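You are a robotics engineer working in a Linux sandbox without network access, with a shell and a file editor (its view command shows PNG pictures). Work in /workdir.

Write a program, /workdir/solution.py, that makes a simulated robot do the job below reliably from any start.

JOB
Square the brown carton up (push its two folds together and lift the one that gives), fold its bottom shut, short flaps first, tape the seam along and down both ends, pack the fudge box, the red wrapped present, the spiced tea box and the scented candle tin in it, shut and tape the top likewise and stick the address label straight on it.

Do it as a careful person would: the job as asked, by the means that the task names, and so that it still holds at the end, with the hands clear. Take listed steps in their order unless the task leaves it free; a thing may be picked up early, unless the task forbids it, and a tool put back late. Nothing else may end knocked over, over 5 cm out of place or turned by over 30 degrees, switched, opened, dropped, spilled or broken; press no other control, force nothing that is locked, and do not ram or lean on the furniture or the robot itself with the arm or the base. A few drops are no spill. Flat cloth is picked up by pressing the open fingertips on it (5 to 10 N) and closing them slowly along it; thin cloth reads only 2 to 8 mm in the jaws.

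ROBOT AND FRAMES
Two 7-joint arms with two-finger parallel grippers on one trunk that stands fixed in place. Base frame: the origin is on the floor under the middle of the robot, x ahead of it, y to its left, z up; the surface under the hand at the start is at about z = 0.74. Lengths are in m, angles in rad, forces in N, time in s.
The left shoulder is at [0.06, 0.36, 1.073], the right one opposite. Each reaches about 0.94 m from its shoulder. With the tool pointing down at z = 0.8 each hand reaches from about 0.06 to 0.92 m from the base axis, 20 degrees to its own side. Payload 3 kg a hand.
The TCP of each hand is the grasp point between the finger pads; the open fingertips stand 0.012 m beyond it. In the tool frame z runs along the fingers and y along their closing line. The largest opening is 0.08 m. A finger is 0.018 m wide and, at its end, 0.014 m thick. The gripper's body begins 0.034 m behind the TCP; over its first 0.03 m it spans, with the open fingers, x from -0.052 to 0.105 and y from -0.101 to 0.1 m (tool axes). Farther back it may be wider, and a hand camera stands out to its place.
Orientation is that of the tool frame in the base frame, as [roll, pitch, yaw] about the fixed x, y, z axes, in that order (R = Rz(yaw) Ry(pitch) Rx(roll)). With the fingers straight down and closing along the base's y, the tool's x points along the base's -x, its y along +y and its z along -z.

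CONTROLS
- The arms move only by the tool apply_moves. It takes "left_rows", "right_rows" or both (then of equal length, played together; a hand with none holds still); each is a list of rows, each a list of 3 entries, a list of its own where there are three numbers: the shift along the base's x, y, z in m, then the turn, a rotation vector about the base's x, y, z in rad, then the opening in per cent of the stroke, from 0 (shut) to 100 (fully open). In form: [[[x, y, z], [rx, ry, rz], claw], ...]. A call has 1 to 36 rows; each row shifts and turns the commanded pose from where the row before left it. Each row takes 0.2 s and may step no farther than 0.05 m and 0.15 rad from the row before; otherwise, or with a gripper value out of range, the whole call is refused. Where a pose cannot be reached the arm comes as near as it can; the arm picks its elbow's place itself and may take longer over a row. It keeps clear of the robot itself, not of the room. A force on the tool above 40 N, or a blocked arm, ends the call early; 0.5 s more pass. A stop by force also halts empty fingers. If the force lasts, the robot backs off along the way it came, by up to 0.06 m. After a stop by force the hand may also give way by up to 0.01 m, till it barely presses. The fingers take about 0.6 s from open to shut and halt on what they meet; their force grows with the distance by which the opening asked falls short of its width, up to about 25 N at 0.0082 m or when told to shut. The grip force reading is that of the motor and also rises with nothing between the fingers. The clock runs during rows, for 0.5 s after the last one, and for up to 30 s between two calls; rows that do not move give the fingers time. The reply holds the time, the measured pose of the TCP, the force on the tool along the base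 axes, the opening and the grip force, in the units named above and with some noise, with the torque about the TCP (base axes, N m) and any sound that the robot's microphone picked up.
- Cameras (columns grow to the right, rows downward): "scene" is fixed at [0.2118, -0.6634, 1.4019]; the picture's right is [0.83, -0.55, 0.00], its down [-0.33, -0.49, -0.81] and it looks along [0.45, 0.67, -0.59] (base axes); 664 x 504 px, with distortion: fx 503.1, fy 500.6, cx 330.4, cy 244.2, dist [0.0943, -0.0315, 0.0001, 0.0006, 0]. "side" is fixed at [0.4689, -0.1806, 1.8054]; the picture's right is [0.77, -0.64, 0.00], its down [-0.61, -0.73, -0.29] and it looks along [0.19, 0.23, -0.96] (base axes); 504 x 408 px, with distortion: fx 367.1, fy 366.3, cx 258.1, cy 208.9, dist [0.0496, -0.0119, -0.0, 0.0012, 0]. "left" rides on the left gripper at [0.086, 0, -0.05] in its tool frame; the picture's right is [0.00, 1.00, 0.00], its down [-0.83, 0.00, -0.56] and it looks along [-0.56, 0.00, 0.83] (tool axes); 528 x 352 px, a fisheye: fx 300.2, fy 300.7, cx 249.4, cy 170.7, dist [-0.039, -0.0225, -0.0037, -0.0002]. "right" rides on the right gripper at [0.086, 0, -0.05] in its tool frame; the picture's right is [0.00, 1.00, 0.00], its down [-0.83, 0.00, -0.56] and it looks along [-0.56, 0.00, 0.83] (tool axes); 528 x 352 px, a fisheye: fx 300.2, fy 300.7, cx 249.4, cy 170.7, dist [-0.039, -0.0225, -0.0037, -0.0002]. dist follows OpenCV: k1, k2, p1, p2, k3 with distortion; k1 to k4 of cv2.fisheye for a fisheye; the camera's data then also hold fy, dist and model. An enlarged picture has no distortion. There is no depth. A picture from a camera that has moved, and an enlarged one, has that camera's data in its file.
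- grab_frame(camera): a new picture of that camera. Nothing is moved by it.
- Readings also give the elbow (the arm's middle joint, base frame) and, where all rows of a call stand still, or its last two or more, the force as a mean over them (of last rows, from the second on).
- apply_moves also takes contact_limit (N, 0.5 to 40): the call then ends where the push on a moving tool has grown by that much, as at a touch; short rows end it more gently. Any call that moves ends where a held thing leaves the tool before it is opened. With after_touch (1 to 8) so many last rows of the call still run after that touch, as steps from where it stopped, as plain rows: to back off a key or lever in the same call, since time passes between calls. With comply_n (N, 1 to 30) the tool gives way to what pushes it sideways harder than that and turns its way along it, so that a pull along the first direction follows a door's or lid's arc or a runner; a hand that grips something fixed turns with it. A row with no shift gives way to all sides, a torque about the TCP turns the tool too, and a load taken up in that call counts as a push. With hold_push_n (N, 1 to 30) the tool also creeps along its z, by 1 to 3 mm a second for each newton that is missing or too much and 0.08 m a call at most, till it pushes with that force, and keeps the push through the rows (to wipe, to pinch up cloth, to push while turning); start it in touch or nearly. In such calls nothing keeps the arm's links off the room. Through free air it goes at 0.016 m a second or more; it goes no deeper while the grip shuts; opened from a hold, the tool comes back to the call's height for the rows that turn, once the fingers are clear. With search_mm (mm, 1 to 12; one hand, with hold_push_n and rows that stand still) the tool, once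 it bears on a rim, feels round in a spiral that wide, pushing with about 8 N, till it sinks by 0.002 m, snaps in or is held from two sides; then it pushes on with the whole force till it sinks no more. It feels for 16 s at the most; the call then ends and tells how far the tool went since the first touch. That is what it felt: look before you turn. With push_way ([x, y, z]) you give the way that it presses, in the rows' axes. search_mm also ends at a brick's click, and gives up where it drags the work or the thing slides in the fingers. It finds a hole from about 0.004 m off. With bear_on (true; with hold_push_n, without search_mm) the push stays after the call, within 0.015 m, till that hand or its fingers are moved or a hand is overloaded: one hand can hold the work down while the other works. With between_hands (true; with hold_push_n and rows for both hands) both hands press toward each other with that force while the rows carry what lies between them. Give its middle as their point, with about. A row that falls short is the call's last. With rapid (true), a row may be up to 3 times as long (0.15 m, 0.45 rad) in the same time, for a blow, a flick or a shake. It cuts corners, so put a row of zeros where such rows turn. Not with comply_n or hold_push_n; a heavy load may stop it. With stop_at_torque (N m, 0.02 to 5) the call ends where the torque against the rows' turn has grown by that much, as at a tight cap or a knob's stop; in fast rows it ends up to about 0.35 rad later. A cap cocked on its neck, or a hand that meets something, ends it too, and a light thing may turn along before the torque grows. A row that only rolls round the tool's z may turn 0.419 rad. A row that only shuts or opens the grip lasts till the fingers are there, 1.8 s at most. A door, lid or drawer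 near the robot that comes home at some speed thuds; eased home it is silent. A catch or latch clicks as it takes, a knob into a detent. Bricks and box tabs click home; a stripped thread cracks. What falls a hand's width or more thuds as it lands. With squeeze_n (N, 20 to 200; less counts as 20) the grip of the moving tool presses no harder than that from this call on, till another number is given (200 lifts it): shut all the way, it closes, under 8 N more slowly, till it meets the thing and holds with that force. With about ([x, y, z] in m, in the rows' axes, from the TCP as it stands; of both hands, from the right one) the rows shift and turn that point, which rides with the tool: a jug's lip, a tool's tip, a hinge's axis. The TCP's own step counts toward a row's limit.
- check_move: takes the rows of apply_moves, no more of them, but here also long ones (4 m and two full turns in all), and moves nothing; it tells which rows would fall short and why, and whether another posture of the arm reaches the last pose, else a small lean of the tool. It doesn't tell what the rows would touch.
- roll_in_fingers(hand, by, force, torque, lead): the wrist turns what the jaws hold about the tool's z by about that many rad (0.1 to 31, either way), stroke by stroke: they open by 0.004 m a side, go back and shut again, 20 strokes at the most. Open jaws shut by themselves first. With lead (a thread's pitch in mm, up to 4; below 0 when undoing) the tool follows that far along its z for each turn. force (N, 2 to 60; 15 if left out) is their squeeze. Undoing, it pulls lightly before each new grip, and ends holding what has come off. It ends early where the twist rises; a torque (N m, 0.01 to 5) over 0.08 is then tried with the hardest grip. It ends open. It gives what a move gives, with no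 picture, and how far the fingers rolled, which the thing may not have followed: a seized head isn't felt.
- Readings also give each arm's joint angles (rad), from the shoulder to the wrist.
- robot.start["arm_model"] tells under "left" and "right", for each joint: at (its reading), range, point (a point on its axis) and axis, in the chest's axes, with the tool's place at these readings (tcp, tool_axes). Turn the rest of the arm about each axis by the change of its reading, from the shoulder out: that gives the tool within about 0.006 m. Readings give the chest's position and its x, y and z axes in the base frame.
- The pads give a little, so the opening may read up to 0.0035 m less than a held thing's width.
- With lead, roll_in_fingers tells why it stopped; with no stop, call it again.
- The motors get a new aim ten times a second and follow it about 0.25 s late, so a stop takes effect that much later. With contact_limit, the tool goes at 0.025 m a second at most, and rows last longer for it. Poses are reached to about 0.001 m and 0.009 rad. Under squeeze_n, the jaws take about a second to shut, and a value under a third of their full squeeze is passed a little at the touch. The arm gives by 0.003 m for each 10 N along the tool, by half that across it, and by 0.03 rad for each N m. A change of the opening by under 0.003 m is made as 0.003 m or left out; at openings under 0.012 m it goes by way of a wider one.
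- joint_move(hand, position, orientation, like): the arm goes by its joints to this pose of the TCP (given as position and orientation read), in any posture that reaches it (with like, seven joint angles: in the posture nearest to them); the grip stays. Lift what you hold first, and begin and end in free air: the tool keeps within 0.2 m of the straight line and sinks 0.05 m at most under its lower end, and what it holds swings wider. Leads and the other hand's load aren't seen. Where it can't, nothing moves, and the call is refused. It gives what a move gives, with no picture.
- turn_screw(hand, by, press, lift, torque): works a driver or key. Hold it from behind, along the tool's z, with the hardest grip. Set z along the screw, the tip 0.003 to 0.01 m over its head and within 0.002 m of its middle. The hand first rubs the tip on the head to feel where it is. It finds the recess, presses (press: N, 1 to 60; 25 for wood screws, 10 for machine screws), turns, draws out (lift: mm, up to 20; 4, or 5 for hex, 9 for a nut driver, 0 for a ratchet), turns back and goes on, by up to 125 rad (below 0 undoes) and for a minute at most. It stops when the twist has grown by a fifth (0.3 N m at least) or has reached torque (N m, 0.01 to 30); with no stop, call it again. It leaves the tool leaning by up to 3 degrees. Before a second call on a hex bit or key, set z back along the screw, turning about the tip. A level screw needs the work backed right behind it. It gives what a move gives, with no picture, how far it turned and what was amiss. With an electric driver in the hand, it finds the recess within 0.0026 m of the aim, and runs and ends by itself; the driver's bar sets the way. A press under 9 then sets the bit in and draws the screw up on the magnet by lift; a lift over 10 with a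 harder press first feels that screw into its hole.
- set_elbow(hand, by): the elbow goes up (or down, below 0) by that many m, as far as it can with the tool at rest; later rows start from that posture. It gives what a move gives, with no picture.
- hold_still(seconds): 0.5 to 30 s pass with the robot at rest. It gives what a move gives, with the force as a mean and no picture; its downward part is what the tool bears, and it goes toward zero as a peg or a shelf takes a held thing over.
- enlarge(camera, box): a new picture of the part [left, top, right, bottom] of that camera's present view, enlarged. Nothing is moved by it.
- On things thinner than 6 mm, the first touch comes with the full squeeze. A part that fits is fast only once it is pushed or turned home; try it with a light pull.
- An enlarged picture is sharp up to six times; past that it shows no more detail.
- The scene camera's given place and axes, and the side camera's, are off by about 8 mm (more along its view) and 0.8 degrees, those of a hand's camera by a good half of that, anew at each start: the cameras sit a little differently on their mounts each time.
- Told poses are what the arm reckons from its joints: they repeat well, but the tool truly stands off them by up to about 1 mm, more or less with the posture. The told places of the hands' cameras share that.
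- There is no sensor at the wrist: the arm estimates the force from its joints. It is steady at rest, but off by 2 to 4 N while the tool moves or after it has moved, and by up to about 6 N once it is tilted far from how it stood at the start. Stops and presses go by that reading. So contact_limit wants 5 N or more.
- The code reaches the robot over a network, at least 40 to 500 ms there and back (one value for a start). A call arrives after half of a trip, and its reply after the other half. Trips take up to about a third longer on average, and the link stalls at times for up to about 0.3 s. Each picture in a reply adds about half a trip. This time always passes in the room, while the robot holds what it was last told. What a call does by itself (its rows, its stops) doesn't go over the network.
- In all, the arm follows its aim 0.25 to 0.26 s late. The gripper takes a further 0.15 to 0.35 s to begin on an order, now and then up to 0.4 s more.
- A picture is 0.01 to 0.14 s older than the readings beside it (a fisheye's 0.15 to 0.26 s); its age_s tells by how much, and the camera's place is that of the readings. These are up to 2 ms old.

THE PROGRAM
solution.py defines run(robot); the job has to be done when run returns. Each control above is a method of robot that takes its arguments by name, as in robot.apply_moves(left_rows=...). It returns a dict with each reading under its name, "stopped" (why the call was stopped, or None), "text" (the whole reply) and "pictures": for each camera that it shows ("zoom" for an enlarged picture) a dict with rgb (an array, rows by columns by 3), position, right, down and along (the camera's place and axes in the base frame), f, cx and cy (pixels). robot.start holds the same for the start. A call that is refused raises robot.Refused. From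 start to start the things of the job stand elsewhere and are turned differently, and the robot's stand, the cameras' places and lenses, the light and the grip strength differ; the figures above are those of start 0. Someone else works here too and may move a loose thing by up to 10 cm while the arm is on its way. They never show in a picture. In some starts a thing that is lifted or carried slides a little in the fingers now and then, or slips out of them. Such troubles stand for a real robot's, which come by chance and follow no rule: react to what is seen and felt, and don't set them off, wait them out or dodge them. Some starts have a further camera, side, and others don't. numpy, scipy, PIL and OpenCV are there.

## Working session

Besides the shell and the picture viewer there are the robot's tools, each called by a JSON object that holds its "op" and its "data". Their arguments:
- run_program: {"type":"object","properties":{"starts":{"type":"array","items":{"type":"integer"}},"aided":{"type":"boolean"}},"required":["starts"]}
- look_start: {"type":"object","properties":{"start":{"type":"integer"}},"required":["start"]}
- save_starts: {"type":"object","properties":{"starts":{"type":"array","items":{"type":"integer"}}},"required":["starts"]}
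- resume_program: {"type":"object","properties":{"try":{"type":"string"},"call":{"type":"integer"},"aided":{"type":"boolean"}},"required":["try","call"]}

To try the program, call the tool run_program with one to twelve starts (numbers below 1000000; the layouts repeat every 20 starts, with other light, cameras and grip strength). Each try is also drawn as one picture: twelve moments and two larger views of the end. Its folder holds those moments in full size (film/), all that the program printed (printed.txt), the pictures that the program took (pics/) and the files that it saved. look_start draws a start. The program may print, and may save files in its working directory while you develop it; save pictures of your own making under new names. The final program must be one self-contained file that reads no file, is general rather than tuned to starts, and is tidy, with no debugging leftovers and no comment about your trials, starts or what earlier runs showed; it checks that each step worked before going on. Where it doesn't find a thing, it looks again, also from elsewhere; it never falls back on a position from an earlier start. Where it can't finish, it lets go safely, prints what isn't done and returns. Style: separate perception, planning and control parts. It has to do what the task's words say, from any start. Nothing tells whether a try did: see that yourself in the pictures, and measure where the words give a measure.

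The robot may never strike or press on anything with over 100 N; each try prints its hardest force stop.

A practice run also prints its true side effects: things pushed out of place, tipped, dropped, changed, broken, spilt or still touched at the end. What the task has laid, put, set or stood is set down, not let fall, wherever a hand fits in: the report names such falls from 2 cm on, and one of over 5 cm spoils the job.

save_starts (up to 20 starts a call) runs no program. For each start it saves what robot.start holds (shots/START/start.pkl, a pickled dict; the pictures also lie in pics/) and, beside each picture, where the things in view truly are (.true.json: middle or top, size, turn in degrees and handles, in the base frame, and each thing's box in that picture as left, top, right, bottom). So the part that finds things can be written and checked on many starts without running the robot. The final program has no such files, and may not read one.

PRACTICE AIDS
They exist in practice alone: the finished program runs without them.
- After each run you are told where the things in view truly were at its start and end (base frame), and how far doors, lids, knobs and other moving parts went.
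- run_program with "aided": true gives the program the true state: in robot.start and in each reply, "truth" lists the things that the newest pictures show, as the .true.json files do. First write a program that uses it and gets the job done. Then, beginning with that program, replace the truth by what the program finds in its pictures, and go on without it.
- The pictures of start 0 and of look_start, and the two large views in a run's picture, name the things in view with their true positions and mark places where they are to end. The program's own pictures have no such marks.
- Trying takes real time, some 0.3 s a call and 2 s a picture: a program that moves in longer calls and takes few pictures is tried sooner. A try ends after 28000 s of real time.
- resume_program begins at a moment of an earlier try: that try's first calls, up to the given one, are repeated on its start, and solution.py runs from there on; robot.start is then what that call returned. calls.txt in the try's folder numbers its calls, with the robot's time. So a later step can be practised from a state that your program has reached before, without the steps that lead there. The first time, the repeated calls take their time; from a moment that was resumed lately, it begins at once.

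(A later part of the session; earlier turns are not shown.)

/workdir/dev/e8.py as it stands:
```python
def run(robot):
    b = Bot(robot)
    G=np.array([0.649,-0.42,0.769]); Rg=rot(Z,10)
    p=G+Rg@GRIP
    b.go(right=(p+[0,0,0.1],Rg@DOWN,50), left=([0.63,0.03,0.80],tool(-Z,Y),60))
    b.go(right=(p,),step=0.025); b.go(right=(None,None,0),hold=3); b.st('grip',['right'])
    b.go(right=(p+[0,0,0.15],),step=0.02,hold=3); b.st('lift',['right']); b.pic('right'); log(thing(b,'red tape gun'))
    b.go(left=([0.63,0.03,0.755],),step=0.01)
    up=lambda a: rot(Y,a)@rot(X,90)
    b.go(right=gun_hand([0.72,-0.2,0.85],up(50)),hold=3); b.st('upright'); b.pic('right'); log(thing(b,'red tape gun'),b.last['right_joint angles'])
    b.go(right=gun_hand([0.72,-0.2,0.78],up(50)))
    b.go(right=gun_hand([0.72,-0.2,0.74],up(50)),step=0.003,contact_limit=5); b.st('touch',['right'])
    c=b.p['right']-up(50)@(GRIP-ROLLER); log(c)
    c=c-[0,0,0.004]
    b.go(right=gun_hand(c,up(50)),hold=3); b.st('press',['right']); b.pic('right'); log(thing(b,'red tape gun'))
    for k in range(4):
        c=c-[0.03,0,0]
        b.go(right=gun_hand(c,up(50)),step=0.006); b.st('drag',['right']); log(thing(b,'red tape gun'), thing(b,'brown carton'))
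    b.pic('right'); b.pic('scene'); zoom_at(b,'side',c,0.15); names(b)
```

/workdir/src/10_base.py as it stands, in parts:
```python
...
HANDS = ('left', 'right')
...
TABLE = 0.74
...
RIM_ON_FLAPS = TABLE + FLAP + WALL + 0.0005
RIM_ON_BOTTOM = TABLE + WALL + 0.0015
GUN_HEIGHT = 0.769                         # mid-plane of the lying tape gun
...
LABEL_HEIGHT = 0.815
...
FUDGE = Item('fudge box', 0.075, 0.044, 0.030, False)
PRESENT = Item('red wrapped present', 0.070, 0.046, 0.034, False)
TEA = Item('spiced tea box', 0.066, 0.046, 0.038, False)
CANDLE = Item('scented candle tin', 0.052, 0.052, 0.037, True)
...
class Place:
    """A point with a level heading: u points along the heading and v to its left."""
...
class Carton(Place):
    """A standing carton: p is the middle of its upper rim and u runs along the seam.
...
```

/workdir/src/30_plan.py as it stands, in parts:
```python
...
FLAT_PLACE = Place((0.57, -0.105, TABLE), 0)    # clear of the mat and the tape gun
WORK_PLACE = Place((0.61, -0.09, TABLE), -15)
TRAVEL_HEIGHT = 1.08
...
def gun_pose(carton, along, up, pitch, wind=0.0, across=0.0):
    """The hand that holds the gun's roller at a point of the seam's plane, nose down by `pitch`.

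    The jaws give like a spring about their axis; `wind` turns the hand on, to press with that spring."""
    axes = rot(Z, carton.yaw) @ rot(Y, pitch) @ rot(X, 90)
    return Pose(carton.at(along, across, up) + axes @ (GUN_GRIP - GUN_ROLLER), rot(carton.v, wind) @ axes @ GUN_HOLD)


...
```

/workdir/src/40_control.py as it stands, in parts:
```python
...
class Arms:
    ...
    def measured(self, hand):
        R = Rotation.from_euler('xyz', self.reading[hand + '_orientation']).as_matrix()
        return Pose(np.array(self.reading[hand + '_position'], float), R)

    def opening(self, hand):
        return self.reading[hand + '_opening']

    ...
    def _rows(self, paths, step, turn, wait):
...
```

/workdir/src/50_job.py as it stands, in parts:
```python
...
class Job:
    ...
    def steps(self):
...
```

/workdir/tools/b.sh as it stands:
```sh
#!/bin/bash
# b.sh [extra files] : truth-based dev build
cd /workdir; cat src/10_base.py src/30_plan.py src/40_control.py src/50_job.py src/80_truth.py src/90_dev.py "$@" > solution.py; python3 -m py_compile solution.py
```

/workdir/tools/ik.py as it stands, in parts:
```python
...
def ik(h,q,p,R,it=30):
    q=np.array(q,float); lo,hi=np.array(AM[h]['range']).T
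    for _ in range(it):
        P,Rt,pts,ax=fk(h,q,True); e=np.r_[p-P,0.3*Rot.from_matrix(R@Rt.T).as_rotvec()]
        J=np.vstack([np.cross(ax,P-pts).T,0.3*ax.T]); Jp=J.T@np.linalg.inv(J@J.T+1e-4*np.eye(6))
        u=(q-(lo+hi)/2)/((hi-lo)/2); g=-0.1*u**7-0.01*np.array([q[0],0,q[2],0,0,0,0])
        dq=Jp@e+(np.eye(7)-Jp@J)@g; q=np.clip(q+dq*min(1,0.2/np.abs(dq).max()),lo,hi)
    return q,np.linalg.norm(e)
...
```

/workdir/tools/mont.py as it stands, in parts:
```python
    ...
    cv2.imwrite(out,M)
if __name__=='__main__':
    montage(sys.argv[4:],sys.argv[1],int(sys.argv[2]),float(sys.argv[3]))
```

{"op": "run_program", "data": {"starts": [1,11,4,7], "aided": true}}

```text
start 1: the program ran to its end; ended at 107 s after 40 calls; force stops 0; side effects: none; picture: runs/064_start1/film.png
truly, at the start (base frame, m): brown carton middle [0.631, -0.094, 0.742], turned -76.0 degrees; fudge box middle [0.65, 0.204, 0.761], turned 5.0 degrees; brown carton inside top [0.588, -0.105, 0.818], turned -76.0 degrees; red wrapped present middle [0.54, 0.284, 0.763], turned 7.0 degrees; spiced tea box middle [0.64, 0.295, 0.765], turned 10.0 degrees; scented candle tin middle [0.552, 0.191, 0.764], turned -83.0 degrees; address label middle [0.764, 0.203, 0.815], turned -104.0 degrees; plywood mat middle [0.596, 0.243, 0.743], turned -83.0 degrees; brown carton back bottom flap middle [0.581, -0.261, 0.751], turned to 0.0 degrees (shut 90.0, open 0.0); label feeder middle [0.789, 0.197, 0.777], turned -104.0 degrees; brown carton front bottom flap middle [0.545, -0.115, 0.742], turned to 0.0 degrees (shut 90.0, open 0.0); brown carton back wall middle [0.667, -0.24, 0.751], turned to 178.0 degrees (shut 90.0, open 0.0); brown carton left bottom flap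 middle [0.54, -0.08, 0.748], turned to 0.0 degrees (shut 90.0, open 0.0); brown carton left wall middle [0.623, -0.06, 0.748], turned to 2.0 degrees (shut 90.0, open 0.0); brown carton back top flap middle [0.753, -0.218, 0.751], turned to 0.0 degrees (shut 90.0, open 0.0); red tape gun middle [0.649, -0.42, 0.769], turned 10.0 degrees
truly, at the end (base frame, m): brown carton middle [0.632, -0.016, 0.866], turned 165.0 degrees; fudge box middle [0.65, 0.204, 0.761], turned 5.0 degrees; brown carton inside top [0.613, -0.09, 0.911], turned 165.0 degrees; red wrapped present middle [0.54, 0.284, 0.763], turned 7.0 degrees; spiced tea box middle [0.64, 0.295, 0.765], turned 10.0 degrees; scented candle tin middle [0.552, 0.191, 0.764], turned -83.0 degrees; address label middle [0.764, 0.203, 0.815], turned -104.0 degrees; brown carton left bottom flap middle [0.716, -0.117, 0.951], turned to -0.0 degrees (shut 90.0, open 0.0); brown carton right bottom flap middle [0.5, -0.061, 0.951], turned to 0.1 degrees (shut 90.0, open 0.0); brown carton left wall middle [0.716, -0.117, 0.866], turned to 86.3 degrees (shut 90.0, open 0.0); brown carton right wall middle [0.5, -0.061, 0.866], turned to 86.3 degrees (shut 90.0, open 0.0); brown carton back bottom flap middle [0.576, -0.195, 0.935], turned to -62.9 degrees (shut 90.0, open 0.0); brown carton front bottom flap middle [0.64, 0.017, 0.934], turned to -63.4 degrees (shut 90.0, open 0.0); brown carton back wall middle [0.584, -0.162, 0.866], turned to 93.7 degrees (shut 90.0, open 0.0); brown carton left top flap middle [0.716, -0.117, 0.782], turned to -0.0 degrees (shut 90.0, open 0.0); brown carton right top flap middle [0.5, -0.061, 0.782], turned to 0.1 degrees (shut 90.0, open 0.0)
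truly, parts that move: brown carton back bottom flap turns from 90 (shut) to 0 (open) degrees: 0 at the start, -62.9 to 0 on the way, -62.9 at the end; brown carton front bottom flap turns from 90 (shut) to 0 (open) degrees: 0 at the start, -63.4 to 0.3 on the way, -63.4 at the end; brown carton back wall turns from 90 (shut) to 0 (open) degrees: 178 at the start, 46 to 178 on the way, 93.7 at the end; brown carton left bottom flap turns from 90 (shut) to 0 (open) degrees: 0 at the start, 0 to 0 on the way, -0 at the end; brown carton left wall turns from 90 (shut) to 0 (open) degrees: 2 at the start, 2 to 134 on the way, 86.3 at the end; brown carton back top flap turns from 90 (shut) to 0 (open) degrees: 0 at the start, 0 to 0.5 on the way, 0.3 at the end; brown carton left top flap turns from 90 (shut) to 0 (open) degrees: 0 at the start, 0 to 0 on the way, -0 at the end; brown carton front top flap turns from 90 (shut) to 0 (open) degrees: 0 at the start, 0 to 0.4 on the way, 0.4 at the end
<run_path>.Trouble: a pose was out of reach

start 11: the program ran to its end; ended at 99 s after 39 calls; force stops 0; side effects: none; picture: runs/064_start11/film.png
truly, at the start (base frame, m): brown carton middle [0.631, -0.078, 0.742], turned -97.0 degrees; fudge box middle [0.629, 0.206, 0.761], turned -6.0 degrees; brown carton inside top [0.587, -0.072, 0.818], turned -97.0 degrees; red wrapped present middle [0.537, 0.306, 0.763], turned -4.0 degrees; spiced tea box middle [0.637, 0.297, 0.765], turned -1.0 degrees; scented candle tin middle [0.531, 0.212, 0.764], turned -94.0 degrees; address label middle [0.758, 0.224, 0.815], turned -108.0 degrees; brown carton back wall middle [0.613, -0.226, 0.751], turned to 178.0 degrees (shut 90.0, open 0.0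); brown carton right wall middle [0.609, -0.261, 0.744], turned to 2.0 degrees (shut 90.0, open 0.0); brown carton back bottom flap middle [0.525, -0.215, 0.751], turned to 0.0 degrees (shut 90.0, open 0.0); brown carton right bottom flap middle [0.524, -0.251, 0.744], turned to -0.0 degrees (shut 90.0, open 0.0); brown carton back top flap middle [0.701, -0.237, 0.751], turned to 0.0 degrees (shut 90.0, open 0.0); brown carton right top flap middle [0.693, -0.272, 0.744], turned to -0.0 degrees (shut 90.0, open 0.0); brown carton front bottom flap middle [0.543, -0.067, 0.742], turned to 0.0 degrees (shut 90.0, open 0.0); red tape gun middle [0.653, -0.416, 0.769], turned 8.0 degrees; brown carton left wall middle [0.636, -0.043, 0.748], turned to 2.0 degrees (shut 90.0, open 0.0)
truly, at the end (base frame, m): brown carton middle [0.631, -0.015, 0.866], turned 164.0 degrees; fudge box middle [0.629, 0.206, 0.761], turned -6.0 degrees; brown carton inside top [0.611, -0.088, 0.911], turned 164.0 degrees; red wrapped present middle [0.537, 0.306, 0.763], turned -4.0 degrees; spiced tea box middle [0.637, 0.297, 0.765], turned -1.0 degrees; scented candle tin middle [0.531, 0.212, 0.764], turned -94.0 degrees; address label middle [0.758, 0.224, 0.815], turned -108.0 degrees; brown carton right bottom flap middle [0.499, -0.057, 0.951], turned to -0.0 degrees (shut 90.0, open 0.0); brown carton left bottom flap middle [0.715, -0.118, 0.951], turned to 0.0 degrees (shut 90.0, open 0.0); brown carton right wall middle [0.499, -0.057, 0.866], turned to 86.9 degrees (shut 90.0, open 0.0); brown carton left wall middle [0.715, -0.118, 0.866], turned to 86.9 degrees (shut 90.0, open 0.0); brown carton back bottom flap middle [0.574, -0.193, 0.935], turned to -62.4 degrees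 (shut 90.0, open 0.0); brown carton front bottom flap middle [0.64, 0.018, 0.935], turned to -62.2 degrees (shut 90.0, open 0.0); brown carton back wall middle [0.583, -0.16, 0.866], turned to 93.1 degrees (shut 90.0, open 0.0); brown carton right top flap middle [0.5, -0.057, 0.782], turned to 0.6 degrees (shut 90.0, open 0.0); brown carton left top flap middle [0.715, -0.118, 0.782], turned to 0.0 degrees (shut 90.0, open 0.0)
truly, parts that move: brown carton back wall turns from 90 (shut) to 0 (open) degrees: 178 at the start, 46.5 to 178 on the way, 93.1 at the end; brown carton right wall turns from 90 (shut) to 0 (open) degrees: 2 at the start, 2 to 133.5 on the way, 86.9 at the end; brown carton back bottom flap turns from 90 (shut) to 0 (open) degrees: 0 at the start, -62.4 to 0 on the way, -62.4 at the end; brown carton right bottom flap turns from 90 (shut) to 0 (open) degrees: -0 at the start, -0 to -0 on the way, -0 at the end; brown carton back top flap turns from 90 (shut) to 0 (open) degrees: 0 at the start, 0 to 0.3 on the way, 0.2 at the end; brown carton right top flap turns from 90 (shut) to 0 (open) degrees: -0 at the start, -0 to 0.6 on the way, 0.6 at the end; brown carton front bottom flap turns from 90 (shut) to 0 (open) degrees: 0 at the start, -62.2 to 0.1 on the way, -62.2 at the end; brown carton left wall turns from 90 (shut) to 0 (open) degrees: 2 at the start, 2 to 133.5 on the way, 86.9 at the end
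<run_path>.Trouble: a pose was out of reach

start 4: the program ran to its end; ended at 99 s after 39 calls; force stops 0; side effects: none; picture: runs/064_start4/film.png
truly, at the start (base frame, m): brown carton middle [0.634, -0.049, 0.742], turned -101.0 degrees; fudge box middle [0.63, 0.202, 0.761], turned -14.0 degrees; brown carton inside top [0.59, -0.041, 0.818], turned -101.0 degrees; red wrapped present middle [0.553, 0.314, 0.763], turned -12.0 degrees; spiced tea box middle [0.651, 0.292, 0.765], turned -9.0 degrees; scented candle tin middle [0.534, 0.222, 0.764], turned -102.0 degrees; address label middle [0.763, 0.218, 0.815], turned -95.0 degrees; brown carton back bottom flap middle [0.517, -0.179, 0.751], turned to 0.0 degrees (shut 90.0, open 0.0); brown carton back wall middle [0.604, -0.196, 0.751], turned to 178.0 degrees (shut 90.0, open 0.0); plywood mat middle [0.592, 0.257, 0.743], turned -102.0 degrees; brown carton front bottom flap middle [0.547, -0.032, 0.742], turned to 0.0 degrees (shut 90.0, open 0.0); brown carton right bottom flap middle [0.514, -0.214, 0.744], turned to -0.0 degrees (shut 90.0, open 0.0); brown carton left bottom flap middle [0.558, 0.002, 0.748], turned to 0.0 degrees (shut 90.0, open 0.0); brown carton right wall middle [0.597, -0.231, 0.744], turned to 2.0 degrees (shut 90.0, open 0.0); brown carton left wall middle [0.641, -0.015, 0.748], turned to 2.0 degrees (shut 90.0, open 0.0); brown carton back top flap middle [0.691, -0.214, 0.751], turned to 0.0 degrees (shut 90.0, open 0.0)
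truly, at the end (base frame, m): brown carton middle [0.63, -0.015, 0.866], turned 165.0 degrees; fudge box middle [0.63, 0.202, 0.761], turned -14.0 degrees; brown carton inside top [0.61, -0.089, 0.911], turned 165.0 degrees; red wrapped present middle [0.553, 0.314, 0.763], turned -12.0 degrees; spiced tea box middle [0.651, 0.292, 0.765], turned -9.0 degrees; scented candle tin middle [0.534, 0.222, 0.764], turned -102.0 degrees; address label middle [0.763, 0.218, 0.815], turned -95.0 degrees; brown carton right bottom flap middle [0.499, -0.059, 0.951], turned to -0.0 degrees (shut 90.0, open 0.0); brown carton left bottom flap middle [0.715, -0.117, 0.951], turned to 0.0 degrees (shut 90.0, open 0.0); brown carton right wall middle [0.499, -0.059, 0.866], turned to 87.2 degrees (shut 90.0, open 0.0); brown carton left wall middle [0.715, -0.117, 0.866], turned to 87.2 degrees (shut 90.0, open 0.0); brown carton back bottom flap middle [0.575, -0.194, 0.935], turned to -62.9 degrees (shut 90.0, open 0.0); brown carton front bottom flap middle [0.639, 0.018, 0.934], turned to -63.2 degrees (shut 90.0, open 0.0); brown carton back wall middle [0.584, -0.161, 0.866], turned to 92.8 degrees (shut 90.0, open 0.0); brown carton right top flap middle [0.499, -0.059, 0.782], turned to 0.6 degrees (shut 90.0, open 0.0); brown carton left top flap middle [0.715, -0.117, 0.782], turned to 0.0 degrees (shut 90.0, open 0.0)
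truly, parts that move: brown carton back bottom flap turns from 90 (shut) to 0 (open) degrees: 0 at the start, -62.9 to 0 on the way, -62.9 at the end; brown carton back wall turns from 90 (shut) to 0 (open) degrees: 178 at the start, 45.9 to 178 on the way, 92.8 at the end; brown carton front bottom flap turns from 90 (shut) to 0 (open) degrees: 0 at the start, -63.2 to 0 on the way, -63.2 at the end; brown carton right bottom flap turns from 90 (shut) to 0 (open) degrees: -0 at the start, -0 to -0 on the way, -0 at the end; brown carton left bottom flap turns from 90 (shut) to 0 (open) degrees: 0 at the start, 0 to 0 on the way, 0 at the end; brown carton right wall turns from 90 (shut) to 0 (open) degrees: 2 at the start, 2 to 134.1 on the way, 87.2 at the end; brown carton left wall turns from 90 (shut) to 0 (open) degrees: 2 at the start, 2 to 134.1 on the way, 87.2 at the end; brown carton back top flap turns from 90 (shut) to 0 (open) degrees: 0 at the start, 0 to 0.6 on the way, 0.5 at the end
<run_path>.Trouble: a pose was out of reach

start 7: the program ran to its end; ended at 107 s after 40 calls; force stops 0; side effects: none; picture: runs/064_start7/film.png
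truly, at the start (base frame, m): brown carton middle [0.673, -0.057, 0.742], turned -60.0 degrees; fudge box middle [0.624, 0.205, 0.761], turned 0.0 degrees; brown carton inside top [0.634, -0.079, 0.818], turned -60.0 degrees; red wrapped present middle [0.523, 0.296, 0.763], turned 2.0 degrees; spiced tea box middle [0.623, 0.297, 0.765], turned 5.0 degrees; scented candle tin middle [0.526, 0.202, 0.764], turned -88.0 degrees; address label middle [0.752, 0.213, 0.815], turned -69.0 degrees; plywood mat middle [0.575, 0.249, 0.743], turned -88.0 degrees; brown carton left bottom flap middle [0.581, -0.069, 0.748], turned to 0.0 degrees (shut 90.0, open 0.0); brown carton front bottom flap middle [0.596, -0.101, 0.742], turned to 0.0 degrees (shut 90.0, open 0.0); brown carton back bottom flap middle [0.671, -0.231, 0.751], turned to 0.0 degrees (shut 90.0, open 0.0); brown carton left wall middle [0.655, -0.026, 0.748], turned to 2.0 degrees (shut 90.0, open 0.0); brown carton right bottom flap middle [0.692, -0.259, 0.744], turned to -0.0 degrees (shut 90.0, open 0.0); label feeder middle [0.776, 0.223, 0.777], turned -69.0 degrees; brown carton back wall middle [0.748, -0.186, 0.751], turned to 178.0 degrees (shut 90.0, open 0.0); sponge middle [0.28, 0.588, 0.876]
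truly, at the end (base frame, m): brown carton middle [0.629, -0.015, 0.866], turned 165.0 degrees; fudge box middle [0.624, 0.205, 0.761], turned 0.0 degrees; brown carton inside top [0.609, -0.089, 0.911], turned 165.0 degrees; red wrapped present middle [0.523, 0.296, 0.763], turned 2.0 degrees; spiced tea box middle [0.623, 0.297, 0.765], turned 5.0 degrees; scented candle tin middle [0.526, 0.202, 0.764], turned -88.0 degrees; address label middle [0.752, 0.213, 0.815], turned -69.0 degrees; brown carton right bottom flap middle [0.497, -0.059, 0.951], turned to -0.0 degrees (shut 90.0, open 0.0); brown carton left bottom flap middle [0.713, -0.118, 0.951], turned to 0.0 degrees (shut 90.0, open 0.0); brown carton right wall middle [0.497, -0.059, 0.866], turned to 87.1 degrees (shut 90.0, open 0.0); brown carton left wall middle [0.713, -0.118, 0.866], turned to 87.1 degrees (shut 90.0, open 0.0); brown carton back bottom flap middle [0.572, -0.194, 0.934], turned to -63.0 degrees (shut 90.0, open 0.0); brown carton front bottom flap middle [0.638, 0.018, 0.935], turned to -62.6 degrees (shut 90.0, open 0.0); brown carton back wall middle [0.581, -0.161, 0.866], turned to 92.9 degrees (shut 90.0, open 0.0); brown carton right top flap middle [0.498, -0.059, 0.782], turned to 0.6 degrees (shut 90.0, open 0.0); brown carton left top flap middle [0.713, -0.118, 0.782], turned to 0.0 degrees (shut 90.0, open 0.0)
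truly, parts that move: brown carton left bottom flap turns from 90 (shut) to 0 (open) degrees: 0 at the start, 0 to 0 on the way, 0 at the end; brown carton front bottom flap turns from 90 (shut) to 0 (open) degrees: 0 at the start, -62.6 to 0 on the way, -62.6 at the end; brown carton back bottom flap turns from 90 (shut) to 0 (open) degrees: 0 at the start, -63 to 0 on the way, -63 at the end; brown carton left wall turns from 90 (shut) to 0 (open) degrees: 2 at the start, 2 to 132.9 on the way, 87.1 at the end; brown carton right bottom flap turns from 90 (shut) to 0 (open) degrees: -0 at the start, -0 to -0 on the way, -0 at the end; brown carton back wall turns from 90 (shut) to 0 (open) degrees: 178 at the start, 47.1 to 178 on the way, 92.9 at the end; brown carton left top flap turns from 90 (shut) to 0 (open) degrees: 0 at the start, 0 to 0 on the way, 0 at the end; brown carton front top flap turns from 90 (shut) to 0 (open) degrees: 0 at the start, -0.2 to 0.3 on the way, 0.3 at the end
<run_path>.Trouble: a pose was out of reach
```

```bash
cd /workdir && grep -h "out of reach" runs/064_start*/log.txt | sed 's/L\[.*|//; s/C\[.*\(left\|right\) hand out/\1 out/' | cut -c1-260; grep -A12 Traceback runs/064_start1/log.txt | grep "in \|arms" | cut -c1-160; cat tools/ik.py | head -60
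```

```text
40 t107 fold_short_flaps:565  right out of reach, approached as far as the arm can: row 16 (row 16: the arm is stretched; short by 0.003 m and 0.017 rad)
    raise Trouble('a pose was out of reach')
<run_path>.Trouble: a pose was out of reach
39 t99 fold_short_flaps:565  right out of reach, approached as far as the arm can: row 17 (row 17: the arm is stretched; short by 0.014 m and 0.105 rad)
    raise Trouble('a pose was out of reach')
<run_path>.Trouble: a pose was out of reach
39 t99 fold_short_flaps:565  right out of reach, approached as far as the arm can: row 17 (row 17: the arm is stretched; short by 0.013 m and 0.105 rad)
    raise Trouble('a pose was out of reach')
<run_path>.Trouble: a pose was out of reach
40 t107 fold_short_flaps:565  right out of reach, approached as far as the arm can: row 17 (row 17: the arm is stretched; short by 0.013 m and 0.105 rad)
    raise Trouble('a pose was out of reach')
<run_path>.Trouble: a pose was out of reach
  File "solution.py", line 793, in run
  File "solution.py", line 800, in main
  File "solution.py", line 798, in play
    WATCH.update([name[9:]] if name.startswith('pack') else ['address label'] if 'label' in name else ['red tape gun']); f()
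  File "solution.py", line 648, in close_bottom
import pickle, sys, numpy as np
exec(open('/workdir/tools/rect.py').read())
S=pickle.load(open('/workdir/shots/9/start.pkl','rb')); AM=S['arm_model']; CH=np.array([0,0,1.0728])
def fk(h,q,full=False):
    m=AM[h]; R=np.eye(3); t=np.zeros(3); pts=[]; ax=[]
    for p,a,q0,qi in zip(m['point'],m['axis'],m['at'],q):
        p=np.array(p); a=unit(a); pts.append(R@p+t+CH); ax.append(R@a)
        Ri=Rot.from_rotvec(a*(qi-q0)).as_matrix(); t=t+R@(p-Ri@p); R=R@Ri
    P=R@np.array(m['tcp'])+t+CH; Rt=R@np.array(m['tool_axes']).T
    return (P,Rt,np.array(pts),np.array(ax)) if full else (P,Rt)
def ik(h,q,p,R,it=30):
    q=np.array(q,float); lo,hi=np.array(AM[h]['range']).T
    for _ in range(it):
        P,Rt,pts,ax=fk(h,q,True); e=np.r_[p-P,0.3*Rot.from_matrix(R@Rt.T).as_rotvec()]
        J=np.vstack([np.cross(ax,P-pts).T,0.3*ax.T]); Jp=J.T@np.linalg.inv(J@J.T+1e-4*np.eye(6))
        u=(q-(lo+hi)/2)/((hi-lo)/2); g=-0.1*u**7-0.01*np.array([q[0],0,q[2],0,0,0,0])
        dq=Jp@e+(np.eye(7)-Jp@J)@g; q=np.clip(q+dq*min(1,0.2/np.abs(dq).max()),lo,hi)
    return q,np.linalg.norm(e)
def track(h,poses,q=None,verbose=True):
    q=np.array(AM[h]['at'] if q is None else q); p,R=fk(h,q)
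    for tag,p1,R1 in poses:
        dr=Rot.from_matrix(R1@R.T).as_rotvec(); n=int(max(np.linalg.norm(p1-p)/0.04,np.linalg.norm(dr)/0.13))+1; w=0
        for k in range(1,n+1):
            q,e=ik(h,q,p+(p1-p)*k/n,Rot.from_rotvec(dr*k/n).as_matrix()@R,8); w=max(w,e)
        p,R=np.asarray(p1,float),R1; pts=fk(h,q,True)[2]
        if verbose: print(h[0],tag,np.round(q,2),'err%.0f'%(w*1000),'elbow',np.round(pts[3],2),'wrist',np.round(pts[4],2))
    return q
```

```bash
cd /workdir && cat > tools/dry.py <<'EOF'
"""dry.py x y yaw [drift] [from to]: kinematic dry run of the job; prints calls that miss or come near the stretch limit"""
import sys, pickle, numpy as np
K={}; exec(open('/workdir/tools/ik.py').read(),K)
G={'__name__':'sol'}
exec(''.join(open('/workdir/src/'+f).read() for f in ('10_base.py','30_plan.py','40_control.py','50_job.py')),G); globals().update({k:v for k,v in G.items() if not k.startswith('__')})
a=[float(x) for x in sys.argv[1:]]
if a: G['WORK_PLACE']=Place((a[0],a[1],TABLE),a[2])
DRIFT=a[3] if len(a)>3 else 4
class Fake:
    Refused=Exception
    def __init__(s):
        s.start=dict(K['S']); s.q={h:np.array(s.start[h+'_joint angles']) for h in HANDS}
        s.P={h:[np.array(s.start[h+'_position'],float),Rotation.from_euler('xyz',s.start[h+'_orientation']).as_matrix(),0.08] for h in HANDS}; s.t=0
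    def reply(s):
        r={'stopped':None,'text':'heard: rip snap','time':s.t}
        for h in HANDS: r.update({h+'_position':s.P[h][0].copy(),h+'_orientation':Rotation.from_matrix(s.P[h][1]).as_euler('xyz'),h+'_opening':s.P[h][2],h+'_force':[0,0,0]})
        return r
    def hold_still(s,seconds): s.t+=seconds; return s.reply()
    def apply_moves(s,**kw):
        f=sys._getframe(1); who=[]
        while f:
            if isinstance(f.f_locals.get('self'),Job): who.append('%s:%d'%(f.f_code.co_name,f.f_lineno-OFF))
            f=f.f_back
        for h in HANDS:
            worst=0; q4=9; near=9; lim=0
            for sh,sp,g in kw.get(h+'_rows',[]):
                P=s.P[h]; P[0]=P[0]+sh; P[1]=Rotation.from_rotvec(sp).as_matrix()@P[1]; P[2]=g*0.0008
                s.q[h],e=K['ik'](h,s.q[h],P[0],P[1],6); worst=max(worst,e); q4=min(q4,s.q[h][3])
                pts=K['fk'](h,s.q[h],True)[2]; near=min(near,np.hypot(*pts[4][:2]),np.hypot(*pts[6][:2]))
                lo,hi=np.array(K['AM'][h]['range']).T; u=np.abs((s.q[h]-(lo+hi)/2)/((hi-lo)/2)); u[3]=0
                if u.max()>lim: lim=u.max(); j=u.argmax()+1
            if worst>0.003 or q4<0.85 or near<0.33 or lim>0.97: print('  %-5s %-42s err %2.0f elbow %.2f wrist-axis %.2f j%d %.2f'%(h,' '.join(who[:2]),worst*1000,q4,near,j,lim))
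        s.t+=0.2*max(len(kw.get(h+'_rows',[])) for h in HANDS)+0.8
        return s.reply()
OFF=sum(len(open('/workdir/src/'+f).read().splitlines()) for f in ('10_base.py','30_plan.py','40_control.py'))
class E:
    def __init__(s,arms): pass
    def view(s,h): return None
    def flat_carton(s,v,near): return near
    def carton(s,v,near,state):
        return Carton(near.p,near.yaw+(DRIFT if state in('folding','held') else 0)) if near.yaw<20 else near
    def gun(s,v): return Place((0.65,-0.417,GUN_HEIGHT),8)
    def item(s,v,item,near=None): return Place({FUDGE:(0.63,0.2,0.776),PRESENT:(0.53,0.3,0.78),TEA:(0.63,0.295,0.784),CANDLE:(0.53,0.2,0.783)}[item],0)
    def label(s,v): return Place((0.76,0.21,LABEL_HEIGHT),0)
G['Eyes']=E
r=Fake(); job=Job(r)
for name,f in job.steps():
    print(name,'t=%.0f'%r.t); f()
print('t=%.0f'%r.t)
EOF
time python3 tools/dry.py 0.585 -0.09 -15
```

```text
lay the carton out t=0
square the carton up t=13
carry t=58
shut and tape the bottom t=75
  right fold_short_flaps:80 shut_and_tape:148      err  0 elbow 0.60 wrist-axis 0.50 j7 0.61
  right tape:141 shut_and_tape:153                 err 53 elbow 2.71 wrist-axis 0.28 j5 0.95
  right tape:142 shut_and_tape:153                 err 30 elbow 3.04 wrist-axis 0.30 j5 0.92
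  right tape:143 shut_and_tape:153                 err 10 elbow 2.88 wrist-axis 0.31 j5 0.91
  left  look:13 shut_and_tape:155                  err  0 elbow 2.40 wrist-axis 0.28 j6 0.52
  left  look:13 find_carton:51                     err  0 elbow 1.80 wrist-axis 0.29 j6 0.45
turn the carton over t=224
open the top t=249
  right look:13 find_carton:51                     err  0 elbow 0.74 wrist-axis 0.50 j7 0.62
pack the fudge box t=276
pack the red wrapped present t=299
pack the spiced tea box t=325
pack the scented candle tin t=350
shut and tape the top t=375
  left  fold_short_flaps:80 shut_and_tape:148      err  0 elbow 1.95 wrist-axis 0.28 j7 0.84
  right fold_short_flaps:80 shut_and_tape:148      err 53 elbow 0.34 wrist-axis 0.50 j2 0.79
  right fold_short_flaps:81 shut_and_tape:148      err 18 elbow 0.34 wrist-axis 0.65 j2 0.83
  right tape:141 shut_and_tape:153                 err 31 elbow 2.74 wrist-axis 0.30 j5 0.94
  right tape:142 shut_and_tape:153                 err 12 elbow 2.98 wrist-axis 0.30 j5 0.92
  right tape:143 shut_and_tape:153                 err  0 elbow 2.87 wrist-axis 0.31 j5 0.90
  left  look:13 shut_and_tape:155                  err  0 elbow 2.39 wrist-axis 0.28 j6 0.66
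  left  look:13 find_carton:51                     err  0 elbow 1.95 wrist-axis 0.28 j6 0.59
stick the label on t=516
t=579<string>:404: UserWarning: Gimbal lock detected. Setting third angle to zero since it is not possible to uniquely determine all angles.

real	0m5.451s
user	0m5.518s
sys	0m0.056s
```

```bash
cd /workdir && python3 tools/dry.py 0.61 -0.09 -15 2>/dev/null | grep "right fold_short\|right tape"; cat > dev/t1.py <<'EOF'
CALL0=86
import re
def main(job,steps):
    a=job.arms; out=open('o.txt','w'); r=a.robot.r
    for rim in (RIM_ON_FLAPS,RIM_ON_BOTTOM):
      for yaw in (-17,-9):
        for y in (-0.13,-0.09,-0.04):
          res=[]
          for x in (0.56,0.58,0.60):
            c=Carton((x,y,rim),yaw); o=''
            for th in (14,19,24,30):
                marks=[(-0.136,0.011,62,0),(-0.136,0.004,45,0),(-0.132,-0.003,th,0),(-0.119,-0.003,th,0),(-0.119,-0.06,th,0),(-0.1235,-0.06,51,0),(-0.145,-0.06,58,0),(-0.235,-0.05,80,0)]
                rows,_=a._rows({'right':[gun_pose(c,*m) for m in marks]},0.05,0.15,0)
                t=r.check_move(right_rows=rows['right'][:36])['text']
                s=[float(v) for v in re.findall(r'short by ([0-9.]+) m',t)]
                o+=' %2.0f'%(max(s)*1000) if s else '  .'
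                if s and 'once' not in TRUTH: TRUTH['once']=1; print(t[:600],file=out)
            res.append(o)
          print(rim,yaw,y,' |'.join(res),file=out,flush=True)
EOF
tools/b.sh dev/t1.py
```

```text
  right fold_short_flaps:80 shut_and_tape:148      err 21 elbow 0.38 wrist-axis 0.52 j2 0.66
  right fold_short_flaps:81 shut_and_tape:148      err  3 elbow 0.42 wrist-axis 0.67 j2 0.65
  right tape:141 shut_and_tape:153                 err 14 elbow 2.64 wrist-axis 0.31 j5 0.92
  right tape:142 shut_and_tape:153                 err  0 elbow 3.01 wrist-axis 0.32 j5 0.90
  right fold_short_flaps:80 shut_and_tape:148      err 582 elbow 0.10 wrist-axis 0.74 j2 1.00
  right fold_short_flaps:81 shut_and_tape:148      err 38 elbow 0.29 wrist-axis 0.67 j2 0.84
  right tape:141 shut_and_tape:153                 err  0 elbow 2.67 wrist-axis 0.31 j5 0.91
  right tape:142 shut_and_tape:153                 err  0 elbow 2.92 wrist-axis 0.33 j5 0.90
```

{"op": "resume_program", "data": {"try": "061_start1", "call": 86}}

```text
start 1: the program ran to its end; ended at 272 s after 144 calls; force stops 0; side effects: parcel front bottom is still touched; tape gun is still touched; picture: runs/065_start1/film.png
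truly, at the start (base frame, m): brown carton middle [0.631, -0.094, 0.742], turned -76.0 degrees; fudge box middle [0.65, 0.204, 0.761], turned 5.0 degrees; brown carton inside top [0.588, -0.105, 0.818], turned -76.0 degrees; red wrapped present middle [0.54, 0.284, 0.763], turned 7.0 degrees; spiced tea box middle [0.64, 0.295, 0.765], turned 10.0 degrees; scented candle tin middle [0.552, 0.191, 0.764], turned -83.0 degrees; address label middle [0.764, 0.203, 0.815], turned -104.0 degrees; plywood mat middle [0.596, 0.243, 0.743], turned -83.0 degrees; brown carton back bottom flap middle [0.581, -0.261, 0.751], turned to 0.0 degrees (shut 90.0, open 0.0); label feeder middle [0.789, 0.197, 0.777], turned -104.0 degrees; brown carton front bottom flap middle [0.545, -0.115, 0.742], turned to 0.0 degrees (shut 90.0, open 0.0); brown carton back wall middle [0.667, -0.24, 0.751], turned to 178.0 degrees (shut 90.0, open 0.0); brown carton left bottom flap middle [0.54, -0.08, 0.748], turned to 0.0 degrees (shut 90.0, open 0.0); brown carton left wall middle [0.623, -0.06, 0.748], turned to 2.0 degrees (shut 90.0, open 0.0); brown carton back top flap middle [0.753, -0.218, 0.751], turned to 0.0 degrees (shut 90.0, open 0.0); red tape gun middle [0.649, -0.42, 0.769], turned 10.0 degrees
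truly, at the end (base frame, m): brown carton middle [0.596, -0.006, 0.866], turned 174.0 degrees; fudge box middle [0.65, 0.204, 0.761], turned 5.0 degrees; brown carton inside top [0.587, -0.082, 0.911], turned 174.0 degrees; red wrapped present middle [0.54, 0.284, 0.763], turned 7.0 degrees; spiced tea box middle [0.64, 0.295, 0.765], turned 10.0 degrees; scented candle tin middle [0.552, 0.191, 0.764], turned -83.0 degrees; address label middle [0.764, 0.203, 0.815], turned -104.0 degrees; brown carton left bottom flap middle [0.659, -0.09, 0.913], turned to 90.0 degrees (shut 90.0, open 0.0); brown carton front bottom flap middle [0.591, -0.044, 0.917], turned to 90.3 degrees (shut 90.0, open 0.0); red tape gun middle [0.472, -0.068, 1.077], turned -7.0 degrees; brown carton left wall middle [0.697, -0.095, 0.866], turned to 88.8 degrees (shut 90.0, open 0.0); brown carton back bottom flap middle [0.58, -0.121, 0.917], turned to 90.3 degrees (shut 90.0, open 0.0); brown carton back wall middle [0.575, -0.159, 0.866], turned to 91.2 degrees (shut 90.0, open 0.0); brown carton right bottom flap middle [0.512, -0.075, 0.913], turned to 90.0 degrees (shut 90.0, open 0.0); brown carton left top flap middle [0.697, -0.095, 0.781], turned to -0.0 degrees (shut 90.0, open 0.0); brown carton front top flap middle [0.595, -0.008, 0.778], turned to 3.0 degrees (shut 90.0, open 0.0)
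truly, parts that move: brown carton back bottom flap turns from 90 (shut) to 0 (open) degrees: 0 at the start, 0 to 90.3 on the way, 90.3 at the end; brown carton front bottom flap turns from 90 (shut) to 0 (open) degrees: 0 at the start, 0 to 90.3 on the way, 90.3 at the end; brown carton back wall turns from 90 (shut) to 0 (open) degrees: 178 at the start, 91.1 to 178 on the way, 91.2 at the end; brown carton left bottom flap turns from 90 (shut) to 0 (open) degrees: 0 at the start, 0 to 90 on the way, 90 at the end; brown carton left wall turns from 90 (shut) to 0 (open) degrees: 2 at the start, 2 to 88.9 on the way, 88.8 at the end; brown carton back top flap turns from 90 (shut) to 0 (open) degrees: 0 at the start, -2.1 to 0 on the way, -1.9 at the end; brown carton right bottom flap turns from 90 (shut) to 0 (open) degrees: 90 at the start, 90 to 90 on the way, 90 at the end; brown carton right wall turns from 90 (shut) to 0 (open) degrees: 87.6 at the start, 87.6 to 88.9 on the way, 88.9 at the end
```

```bash
cd /workdir && cat runs/065_start1/o.txt; tail -1 runs/065_start1/log.txt | cut -c1-200
```

```text
right hand would fall short: row 6, 7, 8 (row 6: joint 4, 5 at its end (1 is at the shoulder); short by 0.008 m and 0.035 rad; another posture of the arm reaches the last pose)
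0.9164999999999999 -17 -0.13   8 21  4  8 | 24 10 19  . | 14 20  .  .
0.9164999999999999 -17 -0.09  20 11 14 18 | 13  6  9 13 |  3  3  3  3
0.9164999999999999 -17 -0.04  49 49 49 49 | 44 44 44 44 | 41 41 41 41
0.9164999999999999 -9 -0.13  22 15 18 22 |  4 18 23  4 | 11 21  6  .
0.9164999999999999 -9 -0.09  11 21  6  . | 18  4  .  . |  .  .  .  .
0.9164999999999999 -9 -0.04  38 38 38 38 | 35 35 35 35 | 29 29 29 29
0.8424999999999999 -17 -0.13  11 17 19 11 |  . 13  .  . |  .  .  .  .
0.8424999999999999 -17 -0.09  18 17 19 18 |  8  7  9  8 | 38 38 38 38
0.8424999999999999 -17 -0.04  40 40 40 40 | 39 39 39 39 | 37 37 37 37
0.8424999999999999 -9 -0.13  19 15 18 19 | 18 11 16 20 |  4 21  9  .
0.8424999999999999 -9 -0.09  25 16 23  3 |  .  .  .  . |  .  .  .  .
0.8424999999999999 -9 -0.04  35 35 35 35 | 35 35 35 35 | 48 48 48 48
```

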